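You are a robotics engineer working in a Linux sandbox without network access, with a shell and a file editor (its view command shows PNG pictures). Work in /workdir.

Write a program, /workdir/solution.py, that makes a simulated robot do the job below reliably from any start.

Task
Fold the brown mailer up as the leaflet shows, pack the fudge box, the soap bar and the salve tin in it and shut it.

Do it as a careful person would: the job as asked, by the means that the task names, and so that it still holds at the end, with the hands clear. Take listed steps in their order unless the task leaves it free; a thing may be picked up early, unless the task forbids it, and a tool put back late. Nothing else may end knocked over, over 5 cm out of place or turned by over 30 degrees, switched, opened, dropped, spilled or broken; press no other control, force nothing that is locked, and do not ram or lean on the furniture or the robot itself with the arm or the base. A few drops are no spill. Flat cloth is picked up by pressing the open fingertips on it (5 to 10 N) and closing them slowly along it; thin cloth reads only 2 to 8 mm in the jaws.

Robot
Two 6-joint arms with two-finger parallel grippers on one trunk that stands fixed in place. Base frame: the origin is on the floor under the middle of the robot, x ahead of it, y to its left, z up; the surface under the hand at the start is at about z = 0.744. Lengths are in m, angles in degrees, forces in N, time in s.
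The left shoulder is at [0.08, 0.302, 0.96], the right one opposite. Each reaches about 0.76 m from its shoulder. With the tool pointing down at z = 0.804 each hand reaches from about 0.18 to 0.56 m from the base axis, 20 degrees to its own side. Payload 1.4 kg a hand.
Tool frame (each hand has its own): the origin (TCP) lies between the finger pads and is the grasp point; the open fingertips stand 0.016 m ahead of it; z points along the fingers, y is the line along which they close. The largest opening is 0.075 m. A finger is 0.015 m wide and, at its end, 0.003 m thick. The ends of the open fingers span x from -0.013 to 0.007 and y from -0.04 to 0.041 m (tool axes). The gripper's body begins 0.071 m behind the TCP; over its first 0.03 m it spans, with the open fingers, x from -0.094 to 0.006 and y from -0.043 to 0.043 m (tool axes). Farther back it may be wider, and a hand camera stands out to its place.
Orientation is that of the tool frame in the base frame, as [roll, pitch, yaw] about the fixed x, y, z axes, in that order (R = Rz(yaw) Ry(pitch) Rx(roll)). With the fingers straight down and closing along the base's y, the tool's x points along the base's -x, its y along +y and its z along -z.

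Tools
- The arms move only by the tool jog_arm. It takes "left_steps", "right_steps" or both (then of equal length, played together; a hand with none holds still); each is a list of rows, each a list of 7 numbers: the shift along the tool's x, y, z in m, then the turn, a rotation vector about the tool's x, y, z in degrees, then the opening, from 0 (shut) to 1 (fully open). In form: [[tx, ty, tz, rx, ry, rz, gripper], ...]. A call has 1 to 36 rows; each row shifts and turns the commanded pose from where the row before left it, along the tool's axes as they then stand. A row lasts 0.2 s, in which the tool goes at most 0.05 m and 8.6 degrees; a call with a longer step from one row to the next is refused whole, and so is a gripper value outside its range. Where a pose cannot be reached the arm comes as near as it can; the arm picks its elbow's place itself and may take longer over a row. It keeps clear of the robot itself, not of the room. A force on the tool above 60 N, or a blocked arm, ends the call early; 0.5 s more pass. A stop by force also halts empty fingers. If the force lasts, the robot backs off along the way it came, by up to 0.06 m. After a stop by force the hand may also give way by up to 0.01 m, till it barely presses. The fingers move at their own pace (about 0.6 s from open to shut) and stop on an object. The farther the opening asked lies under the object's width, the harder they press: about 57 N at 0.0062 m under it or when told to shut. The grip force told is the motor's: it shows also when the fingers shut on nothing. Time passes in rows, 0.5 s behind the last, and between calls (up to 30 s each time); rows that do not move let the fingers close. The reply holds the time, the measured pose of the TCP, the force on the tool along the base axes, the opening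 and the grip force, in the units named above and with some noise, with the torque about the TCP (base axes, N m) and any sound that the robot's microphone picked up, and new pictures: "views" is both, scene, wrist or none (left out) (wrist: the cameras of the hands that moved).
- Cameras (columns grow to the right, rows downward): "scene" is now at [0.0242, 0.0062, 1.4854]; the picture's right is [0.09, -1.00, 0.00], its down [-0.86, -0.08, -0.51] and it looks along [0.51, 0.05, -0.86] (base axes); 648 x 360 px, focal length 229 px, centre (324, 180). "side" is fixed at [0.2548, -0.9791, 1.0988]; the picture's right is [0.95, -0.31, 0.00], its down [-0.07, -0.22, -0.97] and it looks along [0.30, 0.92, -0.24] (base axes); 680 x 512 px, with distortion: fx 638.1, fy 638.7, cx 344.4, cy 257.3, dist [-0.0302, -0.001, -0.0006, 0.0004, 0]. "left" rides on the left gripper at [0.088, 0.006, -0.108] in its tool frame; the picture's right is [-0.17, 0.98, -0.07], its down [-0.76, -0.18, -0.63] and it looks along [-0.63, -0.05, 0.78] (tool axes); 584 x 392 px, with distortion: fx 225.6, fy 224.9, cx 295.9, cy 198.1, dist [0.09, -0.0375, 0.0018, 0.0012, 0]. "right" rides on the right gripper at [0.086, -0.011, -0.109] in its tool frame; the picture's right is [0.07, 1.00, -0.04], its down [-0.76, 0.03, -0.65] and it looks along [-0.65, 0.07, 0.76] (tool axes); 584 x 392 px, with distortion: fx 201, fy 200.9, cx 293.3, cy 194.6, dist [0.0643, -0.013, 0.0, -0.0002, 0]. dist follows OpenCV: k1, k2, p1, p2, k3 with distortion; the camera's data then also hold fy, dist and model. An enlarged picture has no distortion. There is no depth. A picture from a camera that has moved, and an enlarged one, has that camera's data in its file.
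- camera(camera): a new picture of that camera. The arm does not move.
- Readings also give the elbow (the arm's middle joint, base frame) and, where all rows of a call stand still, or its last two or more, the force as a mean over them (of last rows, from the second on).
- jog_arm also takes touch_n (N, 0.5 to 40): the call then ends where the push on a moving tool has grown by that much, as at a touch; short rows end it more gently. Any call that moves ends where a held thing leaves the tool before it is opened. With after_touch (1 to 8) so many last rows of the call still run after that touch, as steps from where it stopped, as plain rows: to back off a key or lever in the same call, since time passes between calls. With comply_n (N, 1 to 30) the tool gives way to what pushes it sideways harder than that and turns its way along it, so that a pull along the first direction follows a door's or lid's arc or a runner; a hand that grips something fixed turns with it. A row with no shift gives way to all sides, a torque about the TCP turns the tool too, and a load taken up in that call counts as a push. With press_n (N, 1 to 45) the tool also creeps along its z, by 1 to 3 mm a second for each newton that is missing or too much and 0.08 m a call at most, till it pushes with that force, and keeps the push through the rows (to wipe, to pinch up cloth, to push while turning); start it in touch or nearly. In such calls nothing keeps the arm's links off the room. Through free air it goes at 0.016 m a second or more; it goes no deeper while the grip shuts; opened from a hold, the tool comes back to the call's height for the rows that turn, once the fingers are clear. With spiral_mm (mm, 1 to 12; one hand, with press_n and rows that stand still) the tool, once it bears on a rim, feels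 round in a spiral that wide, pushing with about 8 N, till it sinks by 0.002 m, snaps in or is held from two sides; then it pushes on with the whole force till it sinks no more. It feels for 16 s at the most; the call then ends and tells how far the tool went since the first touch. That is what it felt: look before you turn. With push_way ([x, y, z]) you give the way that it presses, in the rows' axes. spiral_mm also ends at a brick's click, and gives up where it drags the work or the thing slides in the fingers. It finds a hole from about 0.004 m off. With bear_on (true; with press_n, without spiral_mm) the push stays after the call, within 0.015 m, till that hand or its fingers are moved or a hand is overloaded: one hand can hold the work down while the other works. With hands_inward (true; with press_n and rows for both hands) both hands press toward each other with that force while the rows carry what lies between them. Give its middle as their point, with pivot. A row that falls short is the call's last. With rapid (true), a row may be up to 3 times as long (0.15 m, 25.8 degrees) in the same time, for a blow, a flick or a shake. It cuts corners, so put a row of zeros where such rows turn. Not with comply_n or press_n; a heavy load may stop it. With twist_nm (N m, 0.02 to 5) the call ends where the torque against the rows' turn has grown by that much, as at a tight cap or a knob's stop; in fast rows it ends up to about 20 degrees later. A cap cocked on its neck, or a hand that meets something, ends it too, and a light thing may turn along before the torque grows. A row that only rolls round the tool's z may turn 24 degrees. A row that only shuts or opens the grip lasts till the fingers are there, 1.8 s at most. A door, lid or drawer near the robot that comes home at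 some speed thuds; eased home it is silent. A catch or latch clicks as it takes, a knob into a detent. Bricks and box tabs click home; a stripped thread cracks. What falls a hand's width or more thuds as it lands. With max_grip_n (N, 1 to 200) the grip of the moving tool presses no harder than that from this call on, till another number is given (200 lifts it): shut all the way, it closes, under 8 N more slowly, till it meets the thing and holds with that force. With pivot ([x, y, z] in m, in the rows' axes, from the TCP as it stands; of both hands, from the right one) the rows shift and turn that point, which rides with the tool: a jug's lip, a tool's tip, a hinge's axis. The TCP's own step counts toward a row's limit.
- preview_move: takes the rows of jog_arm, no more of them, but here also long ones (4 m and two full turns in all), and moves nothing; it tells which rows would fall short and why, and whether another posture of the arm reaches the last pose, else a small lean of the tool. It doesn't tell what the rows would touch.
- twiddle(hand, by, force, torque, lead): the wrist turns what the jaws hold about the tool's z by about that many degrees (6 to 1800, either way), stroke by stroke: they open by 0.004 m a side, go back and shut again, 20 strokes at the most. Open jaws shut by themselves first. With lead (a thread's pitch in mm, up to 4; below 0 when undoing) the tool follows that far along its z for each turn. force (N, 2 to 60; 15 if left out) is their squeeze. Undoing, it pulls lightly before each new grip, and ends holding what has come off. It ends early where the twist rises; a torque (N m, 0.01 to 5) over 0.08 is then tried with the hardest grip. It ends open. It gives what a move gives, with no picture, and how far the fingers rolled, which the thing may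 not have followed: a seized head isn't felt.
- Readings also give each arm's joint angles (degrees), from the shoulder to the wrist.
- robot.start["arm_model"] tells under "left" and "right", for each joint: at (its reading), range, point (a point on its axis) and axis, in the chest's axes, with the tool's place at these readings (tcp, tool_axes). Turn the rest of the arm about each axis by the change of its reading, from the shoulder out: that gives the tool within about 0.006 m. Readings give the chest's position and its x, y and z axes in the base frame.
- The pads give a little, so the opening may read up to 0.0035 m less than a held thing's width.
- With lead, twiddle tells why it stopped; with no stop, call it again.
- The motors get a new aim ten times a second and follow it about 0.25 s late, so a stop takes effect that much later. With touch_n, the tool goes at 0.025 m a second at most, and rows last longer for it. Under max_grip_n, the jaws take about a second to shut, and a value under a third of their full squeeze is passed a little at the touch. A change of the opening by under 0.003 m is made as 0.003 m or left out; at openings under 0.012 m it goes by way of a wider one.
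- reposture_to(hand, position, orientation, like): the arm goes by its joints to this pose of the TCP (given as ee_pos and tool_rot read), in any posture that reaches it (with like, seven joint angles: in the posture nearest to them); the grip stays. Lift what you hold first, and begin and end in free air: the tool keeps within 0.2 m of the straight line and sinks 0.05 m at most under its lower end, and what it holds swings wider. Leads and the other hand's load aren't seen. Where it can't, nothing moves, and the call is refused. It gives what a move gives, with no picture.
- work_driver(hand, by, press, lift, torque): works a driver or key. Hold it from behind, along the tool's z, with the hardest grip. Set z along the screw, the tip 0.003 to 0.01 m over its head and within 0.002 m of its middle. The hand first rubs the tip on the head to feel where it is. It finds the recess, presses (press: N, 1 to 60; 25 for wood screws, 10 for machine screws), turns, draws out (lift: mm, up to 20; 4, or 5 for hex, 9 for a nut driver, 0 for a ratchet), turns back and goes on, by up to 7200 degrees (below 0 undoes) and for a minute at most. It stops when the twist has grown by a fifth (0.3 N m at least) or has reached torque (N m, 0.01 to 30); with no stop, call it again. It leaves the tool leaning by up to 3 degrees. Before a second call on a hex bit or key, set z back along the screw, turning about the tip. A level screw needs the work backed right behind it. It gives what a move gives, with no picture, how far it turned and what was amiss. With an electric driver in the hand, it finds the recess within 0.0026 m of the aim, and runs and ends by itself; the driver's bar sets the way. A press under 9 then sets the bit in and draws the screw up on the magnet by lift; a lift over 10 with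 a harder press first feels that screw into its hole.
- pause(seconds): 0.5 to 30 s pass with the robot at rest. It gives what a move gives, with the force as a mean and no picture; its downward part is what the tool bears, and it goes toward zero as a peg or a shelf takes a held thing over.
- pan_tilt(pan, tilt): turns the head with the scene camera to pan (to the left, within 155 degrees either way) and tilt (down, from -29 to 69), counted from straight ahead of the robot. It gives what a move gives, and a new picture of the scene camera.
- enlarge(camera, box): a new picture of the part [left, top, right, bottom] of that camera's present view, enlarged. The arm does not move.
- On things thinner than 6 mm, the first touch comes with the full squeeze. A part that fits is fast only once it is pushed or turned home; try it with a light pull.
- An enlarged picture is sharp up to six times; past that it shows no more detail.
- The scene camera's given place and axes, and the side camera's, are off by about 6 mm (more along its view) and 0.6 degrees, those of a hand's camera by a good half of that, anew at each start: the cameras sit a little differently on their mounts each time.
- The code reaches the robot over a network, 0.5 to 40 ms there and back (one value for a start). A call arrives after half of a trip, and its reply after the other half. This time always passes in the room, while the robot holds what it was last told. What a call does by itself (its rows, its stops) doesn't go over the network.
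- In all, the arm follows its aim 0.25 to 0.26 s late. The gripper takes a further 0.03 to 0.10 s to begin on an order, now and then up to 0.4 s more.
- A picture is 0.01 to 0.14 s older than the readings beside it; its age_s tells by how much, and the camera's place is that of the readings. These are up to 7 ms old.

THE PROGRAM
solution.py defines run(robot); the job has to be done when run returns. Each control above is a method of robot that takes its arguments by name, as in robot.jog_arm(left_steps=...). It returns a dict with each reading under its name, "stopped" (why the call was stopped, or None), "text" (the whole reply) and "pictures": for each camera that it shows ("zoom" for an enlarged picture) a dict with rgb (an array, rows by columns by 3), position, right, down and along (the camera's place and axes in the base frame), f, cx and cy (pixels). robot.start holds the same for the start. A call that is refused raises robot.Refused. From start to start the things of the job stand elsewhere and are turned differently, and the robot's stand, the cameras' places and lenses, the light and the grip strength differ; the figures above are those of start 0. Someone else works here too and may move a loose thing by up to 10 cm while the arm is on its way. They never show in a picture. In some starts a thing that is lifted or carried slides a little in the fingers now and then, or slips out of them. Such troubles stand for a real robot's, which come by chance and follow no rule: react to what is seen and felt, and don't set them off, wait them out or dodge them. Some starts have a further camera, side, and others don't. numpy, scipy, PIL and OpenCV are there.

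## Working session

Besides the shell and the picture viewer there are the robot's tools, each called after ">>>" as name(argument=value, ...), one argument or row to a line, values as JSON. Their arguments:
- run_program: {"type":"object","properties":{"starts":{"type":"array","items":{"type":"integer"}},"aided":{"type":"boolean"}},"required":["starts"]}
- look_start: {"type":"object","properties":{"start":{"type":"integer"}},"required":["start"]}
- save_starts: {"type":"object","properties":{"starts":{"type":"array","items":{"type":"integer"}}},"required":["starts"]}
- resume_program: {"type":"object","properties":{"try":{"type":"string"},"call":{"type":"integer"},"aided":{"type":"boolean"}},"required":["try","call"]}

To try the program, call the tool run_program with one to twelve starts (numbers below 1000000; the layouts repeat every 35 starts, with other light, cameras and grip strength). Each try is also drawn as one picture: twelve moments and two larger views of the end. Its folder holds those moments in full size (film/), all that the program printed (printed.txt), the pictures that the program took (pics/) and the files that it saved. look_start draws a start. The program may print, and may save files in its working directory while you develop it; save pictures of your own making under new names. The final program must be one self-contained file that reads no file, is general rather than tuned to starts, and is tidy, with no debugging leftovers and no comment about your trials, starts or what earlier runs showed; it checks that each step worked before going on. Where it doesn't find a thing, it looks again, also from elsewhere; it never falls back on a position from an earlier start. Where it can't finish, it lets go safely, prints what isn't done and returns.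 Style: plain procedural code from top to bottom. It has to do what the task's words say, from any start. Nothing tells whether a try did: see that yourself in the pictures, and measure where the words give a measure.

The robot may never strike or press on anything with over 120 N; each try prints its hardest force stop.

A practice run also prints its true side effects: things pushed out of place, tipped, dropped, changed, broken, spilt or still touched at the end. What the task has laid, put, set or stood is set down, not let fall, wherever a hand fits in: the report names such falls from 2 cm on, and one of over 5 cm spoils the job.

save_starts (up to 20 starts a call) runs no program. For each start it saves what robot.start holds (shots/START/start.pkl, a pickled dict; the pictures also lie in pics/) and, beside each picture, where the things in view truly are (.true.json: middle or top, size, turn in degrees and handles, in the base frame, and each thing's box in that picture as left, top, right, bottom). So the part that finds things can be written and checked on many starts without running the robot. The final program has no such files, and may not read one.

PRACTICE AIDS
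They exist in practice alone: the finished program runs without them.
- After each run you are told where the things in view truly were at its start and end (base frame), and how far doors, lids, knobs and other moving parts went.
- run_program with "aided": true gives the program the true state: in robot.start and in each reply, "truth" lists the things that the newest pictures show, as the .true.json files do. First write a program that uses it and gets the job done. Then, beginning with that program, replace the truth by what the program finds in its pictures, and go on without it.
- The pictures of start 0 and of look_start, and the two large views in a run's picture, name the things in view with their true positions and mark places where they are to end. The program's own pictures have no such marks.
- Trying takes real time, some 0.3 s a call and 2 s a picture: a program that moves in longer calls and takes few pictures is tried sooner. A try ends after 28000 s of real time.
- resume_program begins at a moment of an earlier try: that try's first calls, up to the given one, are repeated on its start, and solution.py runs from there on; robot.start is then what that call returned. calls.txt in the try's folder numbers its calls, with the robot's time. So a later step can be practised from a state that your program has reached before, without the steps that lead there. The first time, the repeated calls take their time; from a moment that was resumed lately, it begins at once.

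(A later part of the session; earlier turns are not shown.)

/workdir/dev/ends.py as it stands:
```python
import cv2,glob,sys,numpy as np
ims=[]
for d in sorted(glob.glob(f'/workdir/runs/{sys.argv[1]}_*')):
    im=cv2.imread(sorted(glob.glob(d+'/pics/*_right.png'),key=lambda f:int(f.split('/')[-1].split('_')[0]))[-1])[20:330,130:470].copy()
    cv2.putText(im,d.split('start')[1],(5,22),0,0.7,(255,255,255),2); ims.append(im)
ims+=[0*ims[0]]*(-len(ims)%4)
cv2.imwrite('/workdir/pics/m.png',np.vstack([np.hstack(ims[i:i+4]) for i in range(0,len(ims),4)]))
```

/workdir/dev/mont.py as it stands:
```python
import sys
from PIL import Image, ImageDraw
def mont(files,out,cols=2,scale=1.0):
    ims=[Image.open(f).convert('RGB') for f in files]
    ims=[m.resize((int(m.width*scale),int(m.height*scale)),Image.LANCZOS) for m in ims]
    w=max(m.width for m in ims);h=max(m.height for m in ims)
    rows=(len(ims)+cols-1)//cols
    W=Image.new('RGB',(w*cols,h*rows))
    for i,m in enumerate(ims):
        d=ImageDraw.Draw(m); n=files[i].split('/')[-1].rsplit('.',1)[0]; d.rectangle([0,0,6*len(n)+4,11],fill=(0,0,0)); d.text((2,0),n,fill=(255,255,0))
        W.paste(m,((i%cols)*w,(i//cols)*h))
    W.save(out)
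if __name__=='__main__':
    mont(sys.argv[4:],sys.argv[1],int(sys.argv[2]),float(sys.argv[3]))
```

```bash
cd /workdir && for d in runs/193_*; do echo "== $d: $(cat $d/printed.txt | tr '\n' '|' | cut -c1-400)"; done; python3 dev/ends.py 193; cat src/h_lid.py; ls runs/193_start258/pics | grep png | sort -n | tail -40 | tr '\n' ' '; tail -110 runs/193_start258/calls.txt | tr '\n' ';'
```

```text
== runs/193_start238: 
== runs/193_start244: 
== runs/193_start256: 
== runs/193_start257: 
== runs/193_start258: Trouble in shutting the lid: the lid does not stay shut|
== runs/193_start259: 
== runs/193_start260: 
== runs/193_start261: 
== runs/193_start262: 
== runs/193_start263: 
== runs/193_start264: 
== runs/193_start266: 


# ---------------------------------------------------------------- shutting

def fold_wing(hand, top=158):
    """One finger brings the wing round, the other backs the lid, and they squeeze the crease till it stays."""
    s, name, R = ACROSS[hand], hand + ' wing', from_side(hand, 0, 60, 0)

    def at(angle, load=1.0, clear=0):
        load = load * min(1, angle / 18)
        folds = {'lid': state['folds']['lid'] + 12 * load * max(0, cos(angle)), name: angle}
        poses = panel_poses(state['mailer'], {**state['folds'], **folds})
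        point = carry(poses[name], mm(s * 126, 182, -clear))
        gap = 1000 * carry(inverse(poses['lid']), point)[2] + np.interp(angle, (0, 60, 100, 130), (0, 20, 14, 0))
        force = 3.1 * load * (poses[name][:3, 2] - way(0, 1, 0) * max(0, -cos(angle)))
        part = pad(R, way(0, -1, 0), max(gap, 0) + np.interp(angle, (10, 110), (8, 0)))
        return stop(tool_at(point, R, part), max(gap, 0), force, part)

    outside = pose(way(s * 0.045, 0, 0.015))
    travel({hand: outside @ at(0, 0, 25)['pose']}, gap=0)
    work(hand, [at(0, 0, 25)] + [at(a) for a in np.linspace(0, 60, 11)]); look(hand)
    work(hand, [at(a) for a in np.linspace(66, 108, 8)]); look(hand)
    work(hand, [at(a) for a in np.linspace(114, top, 8)], wait=4); look(hand)
    work(hand, [at(a, np.interp(a, (90, top), (0, 0.6))) for a in np.linspace(top - 10, 55, 9)]
         + [stop(outside @ at(55, 0)['pose'])])


def fold_wings():
    for hand in ('right', 'left'):
        name = hand + ' wing'
        for _ in range(3):
            if state['folds'][name] < 84:
                hold_front(OTHER[hand])
                fold_wing(hand)
                stand_by(hand)
                observe({name: 93})
                release(OTHER[hand])
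        require(state['folds'][name] > 80, f'the {name} does not stay folded')


def hold_side(hand):
    """Fingertips hold the box down on the narrow top of a side wall: lightly at first, till they are felt to be on it."""
    s = ACROSS[hand]
    press_on(hand, tool_at(on(s * 93, 0, 68.5), leaning(-s * 33, 5, (0, -1))), 8, floor=45)
    where(hand, 'landed')
    require(np.linalg.norm(lag(hand)) < 0.009, 'the fingertips miss the top of the side wall')
    move({hand: [dict(state[hand]['aim'], force=-28 * Z)]})


def tuck_stop(hand, lid, tuck, load=1.0, clear=0):
    """The stop at which shut fingers, on the tuck flap's edge or face, hold the lid and the flap at their angles."""
    s, folds = ACROSS[hand], {'lid': lid, 'tuck': tuck}
    poses = panel_poses(state['mailer'], {**state['folds'], **folds})
    R = leaning(0, np.interp(lid + tuck, (100, 170), (84, 50)), (s, 0))
    up = 20 if lid + tuck < 96 else 0
    part = pad(R, -Z, np.interp(lid + tuck, (110, 170), (4, 0)) + 0.3 * up) - mm(0, 0, up)
    point = carry(poses['tuck'], mm(0, 276.7 + up, 0)) + mm(0, 0, clear)
    levers = [np.cross(way(1, 0, 0), point - carry(poses[name], PANELS[name]['crease'])) for name in folds]
    moments = (0.2 * np.clip(lid / 18, 0, 1), 0.23 * np.clip((tuck - state['folds']['tuck']) / 18, 0, 1))
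    force = load * np.linalg.lstsq(levers, moments, rcond=None)[0]
    return stop(tool_at(point, R, part), 0, force, part)


def bend_tuck(hand):
    """Level fingers press on the edge of the upright tuck flap, which bends it and leaves the lid standing."""
    lid, tuck = state['folds']['lid'], state['folds']['tuck']
    travel({hand: tuck_stop(hand, lid, tuck, 0, 35)['pose']}, floor=150, gap=0)
    work(hand, [tuck_stop(hand, lid, tuck, 0, c) for c in (15, 7, 2)]
         + [tuck_stop(hand, np.interp(a, (60, 110), (lid, 8)), a, 0.8) for a in np.arange(tuck, 113, 4)], wait=2)
    look2(hand)
    work(hand, [tuck_stop(hand, a / 20, a, (a - 50) / 120) for a in range(100, 49, -10)] + [tuck_stop(hand, 0, 50, 0, 35)])


def cage_stop(hand, lid, tuck, wider=0.0):
    """The stop at which one fingertip on the tuck flap and one behind the lid hold both at their angles."""
    s, folds = ACROSS[hand], {'lid': lid, 'tuck': tuck}
    poses = panel_poses(state['mailer'], {**state['folds'], **folds})
    R = leaning(-s * 40, np.clip(lid + tuck / 2 - 88, 0, 30), (s, 0))
    point = carry(poses['tuck'], mm(-s * 40, 274, 0))
    gap = 1000 * carry(inverse(poses['lid']), point)[2] / abs(R[:, 1] @ poses['lid'][:3, 2]) + wider
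    on_tuck = 3.8 * min(1, (tuck - state['folds']['tuck']) / 45)
    on_lid = max(0, np.interp(lid, (50, 66), (2.1, 3.3)) * min(1, (lid - state['folds']['lid']) / 20) - on_tuck * (0.42 + 1.35 * cos(tuck)))
    part = pad(R, way(0, -1, 0), gap) + mm(6, 0, 0)
    force = on_tuck * poses['tuck'][:3, 2] + on_lid * poses['lid'][:3, 2]
    return stop(tool_at(point, R, part), gap, force, part)


def tuck_in(hand):
    """One hand brings the lid down with its flap bent in behind the front wall, and presses it home."""
    lid, tuck = state['folds']['lid'], state['folds']['tuck']
    first = cage_stop(hand, lid, tuck, 14)
    travel({hand: raised(first['pose'], 35)}, floor=150, gap=first['gap'])
    work(hand, [dict(first, pose=raised(first['pose'], 8))]
         + [cage_stop(hand, lid + u * (50 - lid), tuck + 8, 14 - 10 * u) for u in np.linspace(0, 1, 12)], wait=0.4)
    steer(hand, [cage_stop(hand, 50, a) for a in (*np.linspace(tuck + 12, 117, 12), *[117] * 3)]
          + [cage_stop(hand, a, 115) for a in range(52, 69, 2)], 3)
    look2(hand)
    last = state[hand]['aim']
    R = last['pose'][:3, :3]
    spot = carry(inverse(panel_poses(state['mailer'], {**state['folds'], 'lid': 68})['lid']) @ last['pose'],
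                 pad(R, way(0, 1, 0), last['gap']) + mm(6, 0, 0))

    def pressing(angle, gap, newtons):
        P = panel_poses(state['mailer'], {**state['folds'], 'lid': angle})['lid']
        R = leaning(-ACROSS[hand] * 40, np.interp(angle, (68, 88), (30, 0)), (ACROSS[hand], 0))
        part = pad(R, way(0, 1, 0), gap) + mm(6, 0, 0)
        return stop(tool_at(carry(P, spot), R, part), gap, newtons * P[:3, 2], part)

    work(hand, [pressing(68, g, 3) for g in (48, 54, 60)])
    work(hand, [pressing(a, 60, 3) for a in range(70, 91, 2)])
    let_go(OTHER[hand])
    move({hand: [pressing(90, 60, f) for f in (6, 9, 12)]}, wait=5)
    look2(hand)
    move({hand: [pressing(90, 60, 2), pressing(85, 60, 0), pressing(60, 60, 0)]}, wait=2)
    let_go(hand)


def press_lid(hand):
    """Shut fingertips press a lid home whose tuck flap is already inside."""
    def at(angle):
        return tool_at(carry(panel_poses(state['mailer'], {**state['folds'], 'lid': angle})['lid'], mm(0, 215, 0)),
                       leaning(-ACROSS[hand] * 20, 0, (0, -1)))

    press_on(hand, at(state['folds']['lid']), 4, floor=45)
    move({hand: [stop(at(90), force=-4 * Z), stop(at(90), force=-12 * Z)]}, speed=0.03, wait=5)
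    let_go(hand)


def see_lid(hand):
    """See how far the lid is shut. From above that can't be told, so a hand's camera looks from the side."""
    travel({hand: tool_at(on(ACROSS[hand] * 120, -45, 220), from_side(hand, 22, 30, 0))}, gap=75)
    move({hand: [state[hand]['aim']]}, wait=0.2)
    (picture, camera), shut = hand_camera(hand), {'lid': 90, 'tuck': 88}
    state['folds'].update(lid=20, tuck=60)
    state['folds'] = fit_mailer(picture, camera, shut, {'x', 'y', 'yaw', *JOINTS} - set(shut))[1]
    seam = [[on(ACROSS[hand] * x, y, 68) for x in range(30, 94)] for y in range(-45, -25)]
    light = np.median(colours_at(picture, pixels(picture, camera, seam))[..., 0], 0)
    gape = (light < 0.6 * np.percentile(light, 75)).sum()    # mm of dark wedge along a lid that stands ajar
    state['folds']['lid'] = min(state['folds']['lid'], 91 - 0.55 * gape)
    print('side view',F('lid'),F('tuck')); pickle.dump((hand_camera(hand),{k:v for k,v in state.items() if k not in('robot','inside','room','scene')}),open(f"H_{DEV['n']}.pkl",'wb')); some('lid','tuck')
    park()


def shut_lid():
    for attempt in range(4):
        if state['folds']['lid'] > 20:
            see_lid('right')
        if state['folds']['lid'] > 86:
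            return
        require(attempt < 3, 'the lid does not stay shut')
        if state['folds']['lid'] > 62:
            press_lid('right')
        else:
            hold_side('left')
            for _ in range(3):
                if state['folds']['tuck'] < 52 and state['folds']['lid'] < 20:
                    bend_tuck('right')
                    stand_by('right')
                    observe({'tuck': 65})
            require(state['folds']['tuck'] > 45, 'the tuck flap does not stay bent')
            state['folds']['tuck'] = min(state['folds']['tuck'], 75)    # free, a crease springs back at least so far
            tuck_in('right')
        observe({'lid': 90, 'tuck': 88})
515_scene.png 516_zoom.png 520_right.png 526_scene.png 527_zoom.png 533_scene.png 534_zoom.png 535_zoom.png 545_scene.png 546_zoom.png 547_zoom.png 552_scene.png 553_zoom.png 560_scene.png 561_zoom.png 566_scene.png 567_zoom.png 572_scene.png 573_zoom.png 580_scene.png 581_zoom.png 586_scene.png 587_zoom.png 597_scene.png 598_zoom.png 617_scene.png 618_zoom.png 621_right.png 629_scene.png 630_zoom.png 633_right.png 641_scene.png 642_zoom.png 645_right.png 652_scene.png 653_zoom.png 656_right.png 664_scene.png 665_zoom.png 668_right.png 522 822.8 s camera;523 822.8 s enlarge;524 824.5 s jog_arm;525 825.8 s jog_arm;526 827.0 s jog_arm;527 828.6 s jog_arm;528 828.6 s camera;529 828.6 s enlarge;530 831.2 s jog_arm;531 832.8 s jog_arm;532 833.9 s jog_arm;533 835.4 s jog_arm;534 835.4 s camera;535 835.4 s enlarge;536 837.8 s jog_arm;537 840.9 s jog_arm;538 843.0 s jog_arm;539 849.2 s jog_arm;540 851.9 s jog_arm;541 853.3 s jog_arm;542 853.3 s camera;543 853.3 s enlarge;544 855.0 s jog_arm;545 856.3 s jog_arm;546 857.4 s jog_arm;547 859.0 s jog_arm;548 859.0 s camera;549 859.0 s enlarge;550 862.4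 s jog_arm;551 863.6 s jog_arm;552 865.1 s jog_arm;553 866.4 s jog_arm;554 870.2 s jog_arm;555 878.0 s jog_arm;556 878.8 s jog_arm;557 880.7 s jog_arm;558 882.6 s jog_arm;559 882.6 s camera;560 882.6 s enlarge;561 887.1 s jog_arm;562 890.7 s jog_arm;563 891.8 s jog_arm;564 893.5 s jog_arm;565 895.1 s jog_arm;566 896.2 s jog_arm;567 897.4 s jog_arm;568 898.5 s jog_arm;569 900.1 s jog_arm;570 901.9 s jog_arm;571 903.0 s jog_arm;572 905.8 s jog_arm;573 908.1 s jog_arm;574 909.4 s jog_arm;575 915.6 s jog_arm;576 919.5 s jog_arm;577 921.2 s jog_arm;578 923.2 s jog_arm;579 923.2 s camera;580 923.2 s enlarge;581 925.9 s jog_arm;582 926.8 s jog_arm;583 926.8 s camera;584 929.1 s jog_arm;585 934.2 s jog_arm;586 935.3 s jog_arm;587 937.1 s jog_arm;588 943.8 s jog_arm;589 945.7 s jog_arm;590 947.6 s jog_arm;591 947.6 s camera;592 947.7 s enlarge;593 950.5 s jog_arm;594 951.4 s jog_arm;595 951.4 s camera;596 953.7 s jog_arm;597 958.6 s jog_arm;598 959.7 s jog_arm;599 961.3 s jog_arm;600 967.8 s jog_arm;601 969.7 s jog_arm;602 971.7 s jog_arm;603 971.7 s camera;604 971.7 s enlarge;605 974.5 s jog_arm;606 975.4 s jog_arm;607 975.4 s camera;608 977.7 s jog_arm;609 978.4 s reposture_to;610 979.1 s reposture_to;611 980.2 s jog_arm;612 981.3 s jog_arm;613 982.1 s jog_arm;614 982.1 s camera;615 982.1 s enlarge;616 987.0 s jog_arm;617 987.9 s jog_arm;618 987.9 s camera;619 990.1 s jog_arm;620 995.0 s jog_arm;621 996.2 s jog_arm;622 997.7 s jog_arm;623 1004.2 s jog_arm;624 1006.1 s jog_arm;625 1008.1 s jog_arm;626 1008.1 s camera;627 1008.1 s enlarge;628 1010.9 s jog_arm;629 1011.9 s jog_arm;630 1011.9 s camera;631 1014.1 s jog_arm;
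```

View /workdir/pics/m.png

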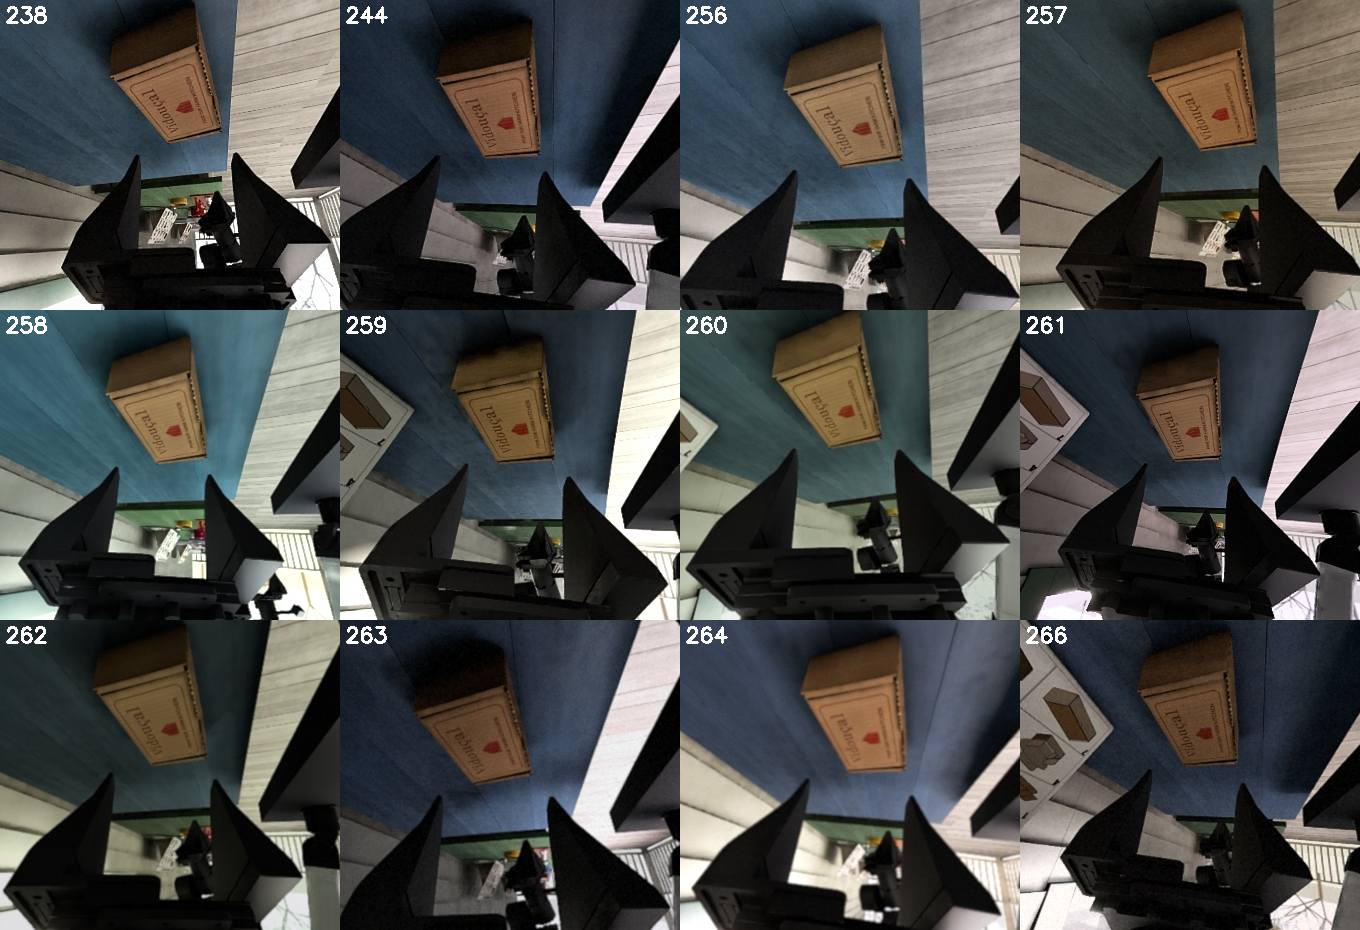

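```bash
cd /workdir && P=runs/193_start258/pics; python3 dev/mont.py pics/m.png 3 0.7 $P/547_zoom.png $P/553_zoom.png $P/561_zoom.png $P/567_zoom.png $P/573_zoom.png $P/581_zoom.png $P/587_zoom.png $P/598_zoom.png $P/618_zoom.png; python3 dev/mont.py pics/m2.png 3 0.8 $P/621_right.png $P/633_right.png $P/645_right.png $P/656_right.png $P/668_right.png; cat src/g_pack.py
```

```text
# ---------------------------------------------------------------- packing

SIDE_IN_BOX = {'fudge box': -1, 'soap bar': 1, 'salve tin': 0}


def look_inside():
    """See which of the goods are in the box, and between which corners, in mm, each of them lies."""
    observe({})
    picture, camera = close_up(on(0, 0, 30), 0.11)
    x, y = np.meshgrid(np.arange(-92, 93), np.arange(-58, 59))
    points = carry(state['mailer'], np.stack([x, y, 0 * x + 23], -1) / 1000)
    rgb = cv2.blur(colours_at(picture, pixels(picture, camera, points)), (3, 3))
    card = np.median(colours_at(picture, pixels(picture, camera, [[on(a, 57, 52) for a in range(-70, 71)]]))[0], 0)
    hue, green, light = np.moveaxis(tints(rgb, card) - tints(card, card), 2, 0)
    state['packed'], free = {}, light > -0.9
    for name, mask in (('soap bar', (green > 0.15) & (hue < 0.2)), ('salve tin', (hue > 0.33) & (light > 0)),
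                       ('fudge box', (hue < -0.11) & (light > -0.3))):
        mask = cv2.morphologyEx(cv2.morphologyEx(np.uint8(mask & free), cv2.MORPH_CLOSE, disc(4)), cv2.MORPH_OPEN, disc(4)) > 0
        if mask.sum() > 400:
            state['packed'][name], free = np.percentile(np.c_[x[mask], y[mask]], (0.1, 99.9), 0), free & ~mask


def berth(name):
    """Where an item lies in the box, in mm from the middle: the tin between the others, and all clear of the wings."""
    fudge, soap, tin = (1000 * state['goods'][kind]['size'][1] for kind in GOODS)
    half, packed = min(79.5, (fudge + soap + tin + 22) / 2), state['packed']
    if name == 'salve tin':
        return np.clip((packed['fudge box'][1, 0] + packed['soap bar'][0, 0]) / 2, -20, 20) if len(packed) == 2 else 0
    return fudge / 2 - half if name == 'fudge box' else half - soap / 2


def inside_box(name, inward=0, up=0):
    """The tool pose that brings an item to the box's floor. The hand leans off the near wall, so one edge lands first."""
    s = SIDE_IN_BOX[name]
    x = berth(name) - s * inward
    level = grip_pose(state['mailer'] @ pose(mm(x, 1, 3) + TALL * Z, turn(Z, 90)), PACKING_PITCH[0])
    return raised(about(on(x - 500 * s * state['goods'][name]['size'][1], 0, 3), way(0, -1, 0), 16 * s) @ level, up)


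def put_in(name):
    """Bring an item into the box, unless it isn't gripped or slips out on the way."""
    taken = pick_up(name, PACKING_PITCH)
    if taken is None:
        return
    hand = taken[0]
    if fly(hand, aside(hand, inside_box(name, 14, 35))):
        observe({})
        over = pose(way(0, -0.02, 0)) @ inside_box(name, 14, 78)
        way_down = [inside_box(name, *at) for at in ((14, 76), (14, 72), (14, 68), (12, 50), (8, 34), (3, 28))]
        if move({hand: [stop(T) for T in [aside(hand, over), over] + way_down]}, wait=0.4):
            look(hand)
            aim = pose(0.7 * lag(hand) * (1, 1, 0))
            set_down(hand, aim @ inside_box(name), 12, 5 + 3 * abs(SIDE_IN_BOX[name]))
            where(hand)
            move({hand: [stop(aim @ T) for T in way_down[:1:-1] + [over]]})
            stand_by(hand)
            return
    open_and_rise(hand, 50)
    stand_by(hand)


def outer_edge(hand):
    """How far the goods reach toward the wall on a hand's side, in mm."""
    return max((ACROSS[hand] * corners[:, 0]).max() for corners in state['packed'].values())


def draw_in(hand):
    """Shut fingertips go down by the wall on the hand's side, and draw the goods clear of where the wing comes down."""
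    s = ACROSS[hand]
    R = turn(way(0, -s, 0), 19) @ leaning(0, PACKING_PITCH[0], (0, -1))

    def at(x, z, newtons=0.0, y=7):
        return stop(tool_at(on(s * x, y, z), R), force=-newtons * Z)

    def reached():
        return 1000 * s * carry(inverse(state['mailer']), felt(hand))[0]

    way_in = [at(70, 85, y=-13), at(70, 85), at(72, 65)]
    travel({hand: way_in[0]['pose']}, gap=0)
    move({hand: way_in + [at(83, 44), at(87, 34), at(87, 26), at(87, 23, 1), at(87, 23, 2)]}, speed=0.1, wait=0.4)
    goal = min(79, reached() + 76 - outer_edge(hand))
    where(hand)
    for x in range(81, 53, -3):
        move({hand: [at(x, 23, 2)]}, speed=0.03)
        where(hand)
        if reached() < goal:
            break
    move({hand: [at(goal, 23, 2), at(goal, 23), at(goal, 40)] + way_in[::-1]}, speed=0.1)
    stand_by(hand)


def pack_goods():
    look_inside()
    for name in GOODS:
        for _ in range(7):
            if name in state['packed']:
                break
            if astray(box_place()) > 2:
                hold_front('right')
                release('right')
            find_item(name)
            if choose_grip(name, state['goods'][name]['pose'], PACKING_PITCH) is None:
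                put_aside(name)
            else:
                put_in(name)
                look_inside(); inbox()
        require(name in state['packed'], f'the {name} cannot be packed')
    for hand in HANDS * 3:
        if outer_edge(hand) > 79:
            draw_in(hand)
            look_inside(); inbox()
```

View /workdir/pics/m.png

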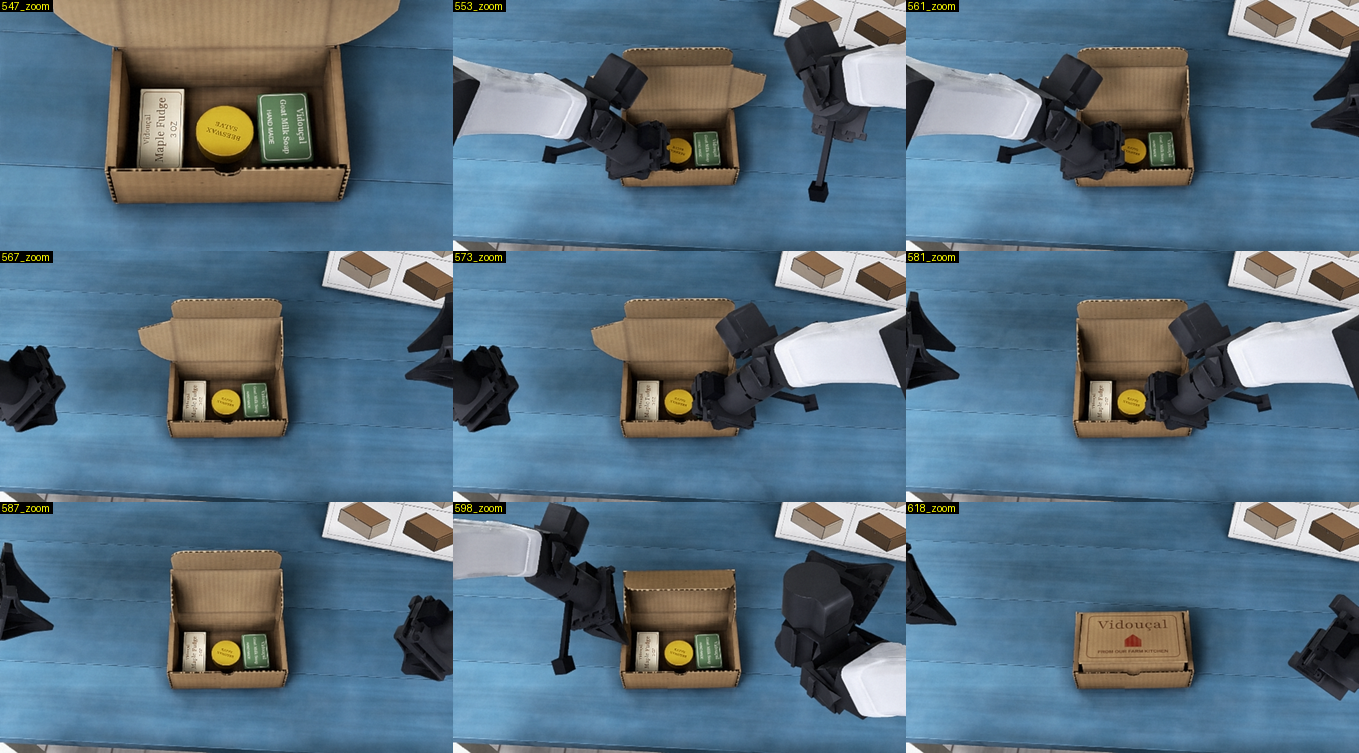

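View /workdir/pics/m2.png

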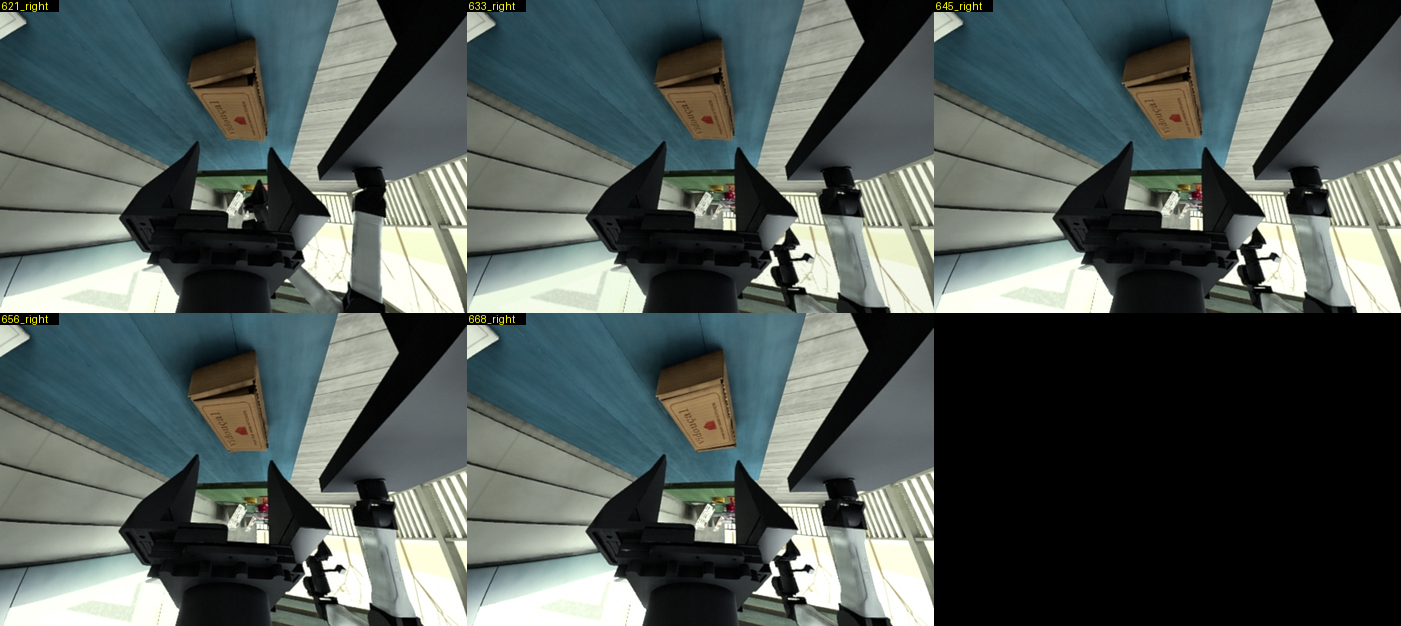

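```bash
cd /workdir; cat dev/sol_peek.py; cat dev/hook.py; cat dev/sol_flow.py; grep -n -A22 "^def press_on\|^def let_go" src/*.py | cut -d- -f3- ; cp dev/sol_peek.py solution.py
```

```text
def run(robot):
    print('\n'.join(l[:200] for l in robot.start['text'].split('\n') if not l.startswith(('chest','head','left_elbow','right_elbow','left_mom','right_mom'))))
    r=robot.camera(camera='scene')
    print([(t['name'][13:],round(t['now'])) for t in r['truth'] if 'now' in t and abs(t['now'])>2],[(t['centre'],t['yaw'],t['tilt']) for t in r['truth'] if t['name']=='brown mailer'])
    for c in ('left','right','side'):
        try: robot.camera(camera=c)
        except Exception: pass
# dev harness: exec'd by the dev solution.py
import glob,pickle,time,os,traceback
for _f in sorted(glob.glob('/workdir/src/*.py')): exec(compile(open(_f).read(),_f,'exec'))
np.set_printoptions(precision=4,suppress=True,linewidth=170,legacy='1.25')
DEV={'n':0,'truth':{},'t0':time.time()}
_call=call
def short(n): return n.replace('brown mailer ','').replace('brown mailer','floor').replace('lid wing','wing').replace('tuck flap','tuck')
def call(name,**kw):
    r=_call(name,**kw); DEV['n']+=1; DEV['last']=r
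    DEV['truth'].update({short(t['name']):t for t in r.get('truth') or []})
    if name in('jog_arm','pause'):
        odd=[l for l in r['text'].split('\n') if not l.startswith(('stops so far','t:','left_','right_','chest','head','left joints','right joints'))]
        if odd or r['stopped']: print(DEV['n'],'NOTE',str(odd)[:230],r['stopped'])
    return r
def true_folds(): return {k:v['now'] for k,v in DEV['truth'].items() if 'now' in v}
def abbr(d): return ' '.join(''.join(w[0] for w in k.split())+f'={v:.0f}' for k,v in d.items() if abs(v)>0.9)
def truth(tag=''):
    call('camera',camera='scene'); b=DEV['truth'].get('floor')
    print(DEV['n'],tag,f"t={state['reply']['t']:.0f}",(b['centre'],b['yaw'],b['tilt']) if b else '',abbr(true_folds()))
def where(hand,tag=''):
    a=state[hand]['aim']; T=tool_pose(hand); Mi=inverse(state['mailer']); r=state['reply']
    p=carry(Mi@T,a['part'])*1000
    print(DEV['n'],tag,hand,'at',np.round(p,1),'err',np.round(p-carry(Mi@a['pose'],a['part'])*1000,1),'F',np.round(-Mi[:3,:3]@r.get(hand+'_mean force',r[hand+'_force']),1),'gap',round(opening(hand)*1000,1),'q',np.round(true_angles(hand,T)))
def side(point=(0,0,40),radius=0.16,cam='side'):
    pic=DEV['cams'].get(cam) if cam=='side' else state['scene']
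    if pic is None: return
    P=carry(state['mailer'],mm(*point)); C=camera_pose(pic); size=np.array(pic['rgb'].shape[1::-1])
    half=size*np.clip(pic['f']*radius/carry(inverse(C),P)[2]/size[1],1/12,1/2); m=np.clip(pixels(pic,C,P),half,size-half)
    return call('enlarge',camera=cam,box=[int(round(v)) for v in (*(m-half),*(m+half))])
def save(tag):
    pickle.dump(({k:v for k,v in state.items() if k!='robot'},DEV),open(f"S_{tag}.pkl",'wb')); print('SAVED',tag,'at call',DEV['n'],f"t={state['reply']['t']:.0f} real={time.time()-DEV['t0']:.0f}")
def load(robot):
    """find the saved state that this resume starts from"""
    s=robot.start
    for f in sorted(glob.glob('/workdir/runs/*/S_*.pkl'),reverse=True):
        a,b=pickle.load(open(f,'rb')); r=a['reply']
        if abs(r['t']-s['t'])<0.3 and all(np.abs(np.array(r[h+'_ee_pos'])-s[h+'_ee_pos']).max()<0.001 for h in HANDS):
            state.clear(); state.update(carrying=False,clicks=0,slips=0,goods={},locked=[],packed=[]); state.update(a,robot=robot); DEV.update(b,t0=time.time()); print('resumed',f); return
    raise SystemExit('no saved state for t=%s'%s['t'])
def begin(robot):
    DEV['cams']=robot.start['pictures']; _take(robot)
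def mark(tag):
    call('pause',seconds=0.5); save(tag)
_lb=locate_blank
def locate_blank():
    _lb(); M=state['mailer']; print(DEV['n'],'blank',np.round(M[:2,3]*1000),round(heading(M[:,0]),1),end=' | ')
_fa=fit_arm
def fit_arm(hand,s):
    a=_fa(hand,s); e=np.array([np.concatenate(offset(true_pose(hand,q,a),c@inverse(m@a['mount']))) for q,m,c in s]); print(hand,len(s),'rms',np.round(e.std(0)[:3]*1000,1)); return a
_mv=move
def move(paths,*a,**k):
    r=_mv(paths,*a,**k)
    if DEV.get('trace'):
        for h in paths:
            if DEV['trace'] in (1,h): where(h)
    return r
def eye(hand,part,radius=0.012):
    pic=DEV['cams'][hand]; mount=DEV.setdefault('mount'+hand,None)
    if mount is None:
        pic=call('camera',camera=hand)['pictures'][hand]; mount=DEV['mount'+hand]=inverse(read_pose(hand))@camera_pose(pic)
    size=np.array(pic['rgb'].shape[1::-1]); half=size*np.clip(pic['f']*radius/carry(inverse(mount),part)[2]/size[1],1/16,1/2); m=np.clip(pixels(pic,mount,part),half,size-half)
    return call('enlarge',camera=hand,box=[int(round(v)) for v in (*(m-half),*(m+half))])
def true_place():
    """mailer pose from the true middles of the flat panels (truth frame)"""
    call('camera',camera='scene'); T=DEV['truth']; fo=true_folds(); P=panel_poses(np.eye(4),fo); seen=[short(t['name']) for t in DEV['last']['truth']]
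    a=[];b=[]
    for n in seen:
        if n in PANELS:
            o=PANELS[n]['outline']; c=(o.min(0)+o.max(0))/2
            a.append(carry(P[n],c)); b.append(T[n]['centre'])
    a=np.array(a);b=np.array(b); A=a-a.mean(0);B=b-b.mean(0); yaw=np.degrees(np.arctan2((A[:,0]*B[:,1]-A[:,1]*B[:,0]).sum(),(A[:,:2]*B[:,:2]).sum()))
    R=turn(Z,yaw); return pose(b.mean(0)-R@a.mean(0),R)
def cheat():
    T=true_place()
    if 'world' not in DEV: DEV['world']=state['mailer']@inverse(T)
    M=DEV['world']@T; M[2,3]=state['table']; d=inverse(state['mailer'])@M; state['mailer']=M; state['folds']={**dict.fromkeys(PANELS,0.0),**true_folds()}
    print(DEV['n'],f"t={state['reply']['t']:.0f} cheat: moved",np.round(d[:2,3]*1000,1),round(heading(d[:,0]),1),abbr(state['folds']))
def some(*keys):
    if 'side' in DEV['cams']: call('camera',camera='side')
    call('camera',camera='scene'); f=true_folds(); print('    ',' '.join(''.join(w[0] for w in k.split())+f'={v:.0f}' for k,v in f.items() if any(q in k for q in keys)))
def look(h): where(h); side((ACROSS[h]*90,0,80),0.14); some(h,'t wall','k wall','lid')
def look2(h): where(h); side((0,0,110),0.17); some('lid','tuck','wing','k wall')
def wrapf(name,after):
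    f=globals()[name]
    def g(*a,**k):
        r=f(*a,**k); after(r,*a,**k); return r
    globals()[name]=g
def _item(it): return None if it is None else (it['name'],np.round(it['pose'][:2,3]*1000),round(heading(it['pose'][:,0])),np.round(it['size']*1000),round(it['doubt'],1))
def now(): return f"{DEV['n']} t={state['reply']['t']:.0f}"
wrapf('see_item',lambda r,*a,**k: print(now(),'see',a[0],_item(r)))
wrapf('pick_up',lambda r,*a,**k: print(now(),'pick',a[0],r and (r[0],round(opening(r[0])*1000,1))))
wrapf('set_down',lambda r,*a,**k: print(now(),'set',r,np.round(a[1][:2,3]*1000)))
wrapf('plan_push',lambda r,*a,**k: print(now(),'push',r and (r[0],np.round(state['expected'][:2,3]*1000),round(heading(state['expected'][:,0]),1))))
_observe=observe; _fm=fit_mailer
def fit_mailer(pic,cam,*e):
    DEV['view']=(pic,cam); r=_fm(pic,cam,*e); DEV['match']=r[2]; return r
def observe(expected):
    import inspect
    tag=inspect.stack()[1].function; prior=(state['mailer'].copy(),dict(state['folds']))
    try: _observe(expected)
    finally:
        d=inverse(prior[0])@state['mailer']; f=state['folds']; pic,cam=DEV.pop('view'); M,tf,seen=state['mailer'],f,[]
        line=f"{tag} {now()} moved {d[0,3]*1000:.0f},{d[1,3]*1000:.0f},{heading(d[:,0]):.1f} "+abbr({k:v for k,v in f.items() if k in expected or abs(v-prior[1][k])>3})+(f" match {DEV['match']:.2f}" if DEV['match']<0.985 else '')
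        if DEV['truth']:
            T=true_place(); seen=[short(t['name']) for t in DEV['last']['truth']]
            M=DEV.setdefault('world',state['mailer']@inverse(T))@T; M[2,3]=state['table']; e=inverse(M)@state['mailer']; tf={**f,**true_folds()}
            line+=f" | err {e[0,3]*1000:.1f},{e[1,3]*1000:.1f},{heading(e[:,0]):.1f} true "+' '.join(''.join(w[0] for w in k.split())+f'={tf[k]:.0f}' for k in f if k in seen and abs(f[k]-tf[k])>3)
        print(line)
        pickle.dump(dict(tag=tag,pic=pic,cam=cam,prior=prior,expected=expected,mailer=M,folds=tf,seen=seen,truth=DEV['truth'],world=DEV.get('world'),
            state={k:v for k,v in state.items() if k not in('robot','inside','room','scene')}),open(f"V_{DEV['n']:03d}_{tag}.pkl",'wb'))
def goods():
    if not DEV['truth']: return
    T=true_place()
    print('   goods',[(n.split()[0],np.round(carry(inverse(T),t['centre'])*1000).astype(int).tolist(),round(wrap(t['yaw']-heading(T[:,0]))),t['tilt']) for n,t in DEV['truth'].items() if n in GOODS])
def inbox():
    v=close_up(on(0,0,30),0.11); goods(); print('   seen',{n[:5]:v.T.astype(int).tolist() for n,v in state['packed'].items()}); pickle.dump((v,state['mailer'],state['goods'],DEV['truth'],DEV.get('world')),open(f"B_{DEV['n']}.pkl",'wb'))
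def quiet():
    for n in ('look','look2','where','some'): globals()[n]=lambda *a,**k:None
def F(n): return state['folds'].get(n,0)
STAGES='cal clear laid front back ears box packed wings shut'.split()
_run=run; _STEPS=STEPS; _take=take_over
import builtins
def tolog():
    def p(*a,**k):
        with open('log.txt','a') as f: builtins.print(*a,**k,file=f)
        if a and a[0]=='FAILED': builtins.print(*a,**k)
    globals()['print']=p
def flow(robot,a='cal',b='shut',src=None):
    tolog()
    def stage(tag,f):
        def g():
            try: f()
            except Exception as e:
                print('FAILED',tag,now(),repr(e),[f'{f.name}:{f.lineno}' for f in traceback.extract_tb(e.__traceback__)][1:-1]); raise
            if tag=='laid' and DEV['truth']: DEV['world']=state['mailer']@inverse(true_place())
            if tag=='shut' and DEV['truth']: some('lid','tuck','t wall','k wall','top')
            mark(tag)
        return g
    globals()['STEPS']=[(stage(t,f) if STAGES.index(a)<=i<=STAGES.index(b) else (lambda:None),w) for i,(t,(f,w)) in enumerate(zip(STAGES,_STEPS))]
    globals()['take_over']=begin if a=='cal' else load if src is None else lambda r:load2(r,src)
    _run(robot)
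def load2(robot,f,keep=False):
    a,b=pickle.load(open('/workdir/runs/'+f+'.pkl','rb')); state.clear(); state.update(a,robot=robot,slips=0); DEV.update(b,t0=time.time()); call('pause',seconds=0.5)
    for h in HANDS*(not keep): settle(h)
wrapf('grasp',lambda r,h,n: print(now(),'grasp',r,f"{n[:4]} seen {state['goods'][n]['size'][1]*1000:.1f} order {state[h]['aim']['gap']:.1f} open {opening(h)*1000:.1f} F {squeeze(h)}"))
exec(open('/workdir/dev/hook.py').read()); exec(open('/workdir/dev/t_roll.py').read())
def run(robot): flow(robot)
src/e_walls.py:31:def press_on(hand, T, newtons, gap=0, floor=85):
    """Hold the mailer down with the fingertips. Far from the shoulder they lean out, so that the elbow stays bent."""
    tip = carry(T, TIP)
    for _ in range(12):
        if true_angles(hand, T)[2] < 42:
            T = about(tip, np.cross(tip - (0.06, 0.3 * SIDE[hand], 0), Z), 1) @ T
    travel({hand: backed(T, floor / -T[2, 2])}, floor=floor, gap=gap)
    move({hand: [stop(backed(T, 12)), stop(backed(T, 4))]}, speed=0.15)
    move({hand: [stop(backed(T, 3)), stop(T), stop(T, force=4 * T[:3, 2]), stop(T, force=3 * T[:3, 2] - 4 * Z),
                 stop(T, force=-newtons * Z)]})


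src/e_walls.py:43:def let_go(*hands):
    """Hands stop pressing, draw back till they are higher than the walls, and stand by."""
    paths = {}
    for hand in hands:
        aim, back = state[hand]['aim'], backed(state[hand]['aim']['pose'], 90)
        low = max(0, 85 - 1000 * (carry(back, TIP)[2] - state['table']))
        paths[hand] = [dict(aim, force=0.15 * aim['force']), stop(aim['pose']), stop(back), stop(raised(back, low))]
    move(paths, speed=0.15)
    stand_by(*hands)


def work(hand, path, **options):
    """One hand goes through its stops while the other, which holds the mailer, braces as far as its friction allows."""
    hold = state[OTHER[hand]]['aim']
    pushes = np.array([s['force'] for s in path]) * (1, 1, 0)
    shares = np.minimum(0.75, 0.28 * abs(hold['force'][2]) / (np.linalg.norm(pushes, axis=1, keepdims=True) + 0.01))
    return move({hand: path, OTHER[hand]: [dict(hold, force=hold['force'] * Z - push) for push in shares * pushes]}, **options)


def felt(hand):
    """Where the working part of a hand is, with the links bent by the force that it exerts."""
    aim, q = state[hand]['aim'], true_angles(hand, tool_pose(hand))
    frames = links(hand, q)
```

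>>> resume_program(
  try="193_start258",
  call=571,
  aided=true,
)

```text
start 258: the program ran to its end; ended at 903 s after 4 calls; force stops 0; side effects: farm box lid is still touched; farm box flap is still touched; farm box left dust is still touched; farm box front is still touched; farm box left roll is still touched; picture: runs/194_start258/film.png
truly, at the start (base frame, m): brown mailer middle [0.442, -0.123, 0.749], turned 12.0 degrees; fudge box middle [0.301, 0.318, 0.758], turned 84.0 degrees; brown mailer inside top [0.441, -0.119, 0.75], turned 12.0 degrees; soap bar middle [0.468, 0.259, 0.757], turned -89.0 degrees; salve tin middle [0.555, -0.322, 0.756], turned -10.0 degrees; brown mailer left outer wall middle [0.313, -0.15, 0.749], turned to -0.0 degrees (shut 90.0, open 0.0); brown mailer left back ear middle [0.305, -0.059, 0.749], turned to 0.0 degrees (shut 90.0, open 0.0); brown mailer left wall top middle [0.278, -0.157, 0.749], turned to -0.0 degrees (shut 90.0, open 0.0); brown mailer left lid wing middle [0.296, 0.033, 0.749], turned to 0.0 degrees (shut 90.0, open 0.0); brown mailer tuck flap middle [0.388, 0.139, 0.749], turned to -0.0 degrees (shut 90.0, open 0.0); brown mailer left inner wall middle [0.243, -0.164, 0.749], turned to -0.0 degrees (shut 90.0, open 0.0); brown mailer lid middle [0.405, 0.055, 0.749], turned to -0.0 degrees (shut 90.0, open 0.0); brown mailer left front ear middle [0.341, -0.236, 0.749], turned to -0.0 degrees (shut 90.0, open 0.0); brown mailer back wall middle [0.423, -0.033, 0.749], turned to -0.0 degrees (shut 90.0, open 0.0); brown mailer front wall middle [0.46, -0.213, 0.749], turned to 0.0 degrees (shut 90.0, open 0.0); brown mailer right lid wing middle [0.514, 0.077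, 0.749], turned to 0.0 degrees (shut 90.0, open 0.0)
truly, at the end (base frame, m): brown mailer middle [0.41, 0.0, 0.749], turned -89.0 degrees; fudge box middle [0.411, 0.058, 0.761], turned 0.0 degrees; brown mailer inside top [0.414, 0.0, 0.75], turned -89.0 degrees; soap bar middle [0.415, -0.052, 0.76], turned -177.0 degrees; salve tin middle [0.412, 0.001, 0.759], turned 72.0 degrees; brown mailer left wall top middle [0.408, 0.095, 0.814], turned to 95.0 degrees (shut 90.0, open 0.0); brown mailer left lid wing middle [0.403, 0.084, 0.816], turned to 95.7 degrees (shut 90.0, open 0.0); brown mailer tuck flap middle [0.36, -0.001, 0.832], turned to 106.9 degrees (shut 90.0, open 0.0); brown mailer left outer wall middle [0.408, 0.098, 0.782], turned to 89.6 degrees (shut 90.0, open 0.0); brown mailer left inner wall middle [0.408, 0.092, 0.781], turned to 85.3 degrees (shut 90.0, open 0.0); brown mailer lid middle [0.415, 0.0, 0.838], turned to 64.4 degrees (shut 90.0, open 0.0); brown mailer left front ear middle [0.375, 0.094, 0.781], turned to 89.5 degrees (shut 90.0, open 0.0); brown mailer front wall middle [0.351, -0.002, 0.781], turned to 89.0 degrees (shut 90.0, open 0.0); brown mailer back wall middle [0.468, 0.001, 0.782], turned to 91.2 degrees (shut 90.0, open 0.0); brown mailer right lid wing middle [0.407, -0.087, 0.816], turned to 91.3 degrees (shut 90.0, open 0.0); brown mailer right wall top middle [0.412, -0.096, 0.814], turned to 86.3 degrees (shut 90.0, open 0.0)
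truly, parts that move: brown mailer left outer wall turns from 90 (shut) to 0 (open) degrees: -0 at the start, -0 to 90.4 on the way, 89.6 at the end; brown mailer left back ear turns from 90 (shut) to 0 (open) degrees: 0 at the start, -73.9 to 158.3 on the way, 89.5 at the end; brown mailer left wall top turns from 90 (shut) to 0 (open) degrees: -0 at the start, -0 to 98.5 on the way, 95 at the end; brown mailer left lid wing turns from 90 (shut) to 0 (open) degrees: 0 at the start, 0 to 160.5 on the way, 95.7 at the end; brown mailer tuck flap turns from 90 (shut) to 0 (open) degrees: -0 at the start, -0 to 127.8 on the way, 106.9 at the end; brown mailer left inner wall turns from 90 (shut) to 0 (open) degrees: -0 at the start, -0 to 109.4 on the way, 85.3 at the end; brown mailer lid turns from 90 (shut) to 0 (open) degrees: -0 at the start, -16.3 to 64.4 on the way, 64.4 at the end; brown mailer left front ear turns from 90 (shut) to 0 (open) degrees: -0 at the start, -76.3 to 156.1 on the way, 89.5 at the end
t: 903.0
left_ee_pos: [0.4032, 0.101, 0.8228]
left_tool_rot: [-146.4, 4.1, -177.6]
left_force: [-0.1, -1.5, 26.2]
left_opening: 0.0
left_grasp_force: 35.2
left_joint angles: [15.8, 32.8, 0.0, 106.5, 25.3, 59.5, 21.2]
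right_ee_pos: [0.3731, 0.0283, 0.8386]
right_tool_rot: [-144.5, 34.4, -67.5]
right_force: [4.0, 1.6, 2.1]
right_opening: 0.0594
right_grasp_force: 0.1
right_joint angles: [46.7, 21.7, 0.0, 127.5, -16.1, 79.5, -49.9]
left joints allow a turn about the tool's z of: [140.0, -100.0]
right joints allow a turn about the tool's z of: [170.0, -70.0]
[('left wall top', 95), ('left lid wing', 96), ('tuck flap', 107), ('left outer wall', 90), ('left inner wall', 85), ('lid', 64), ('left front ear', 90), ('left back ear', 90), ('front wall', 89), ('back wall', 91), ('right lid wing', 91)] [([0.41, 0.0, 0.749], -89.0, 0)]
```

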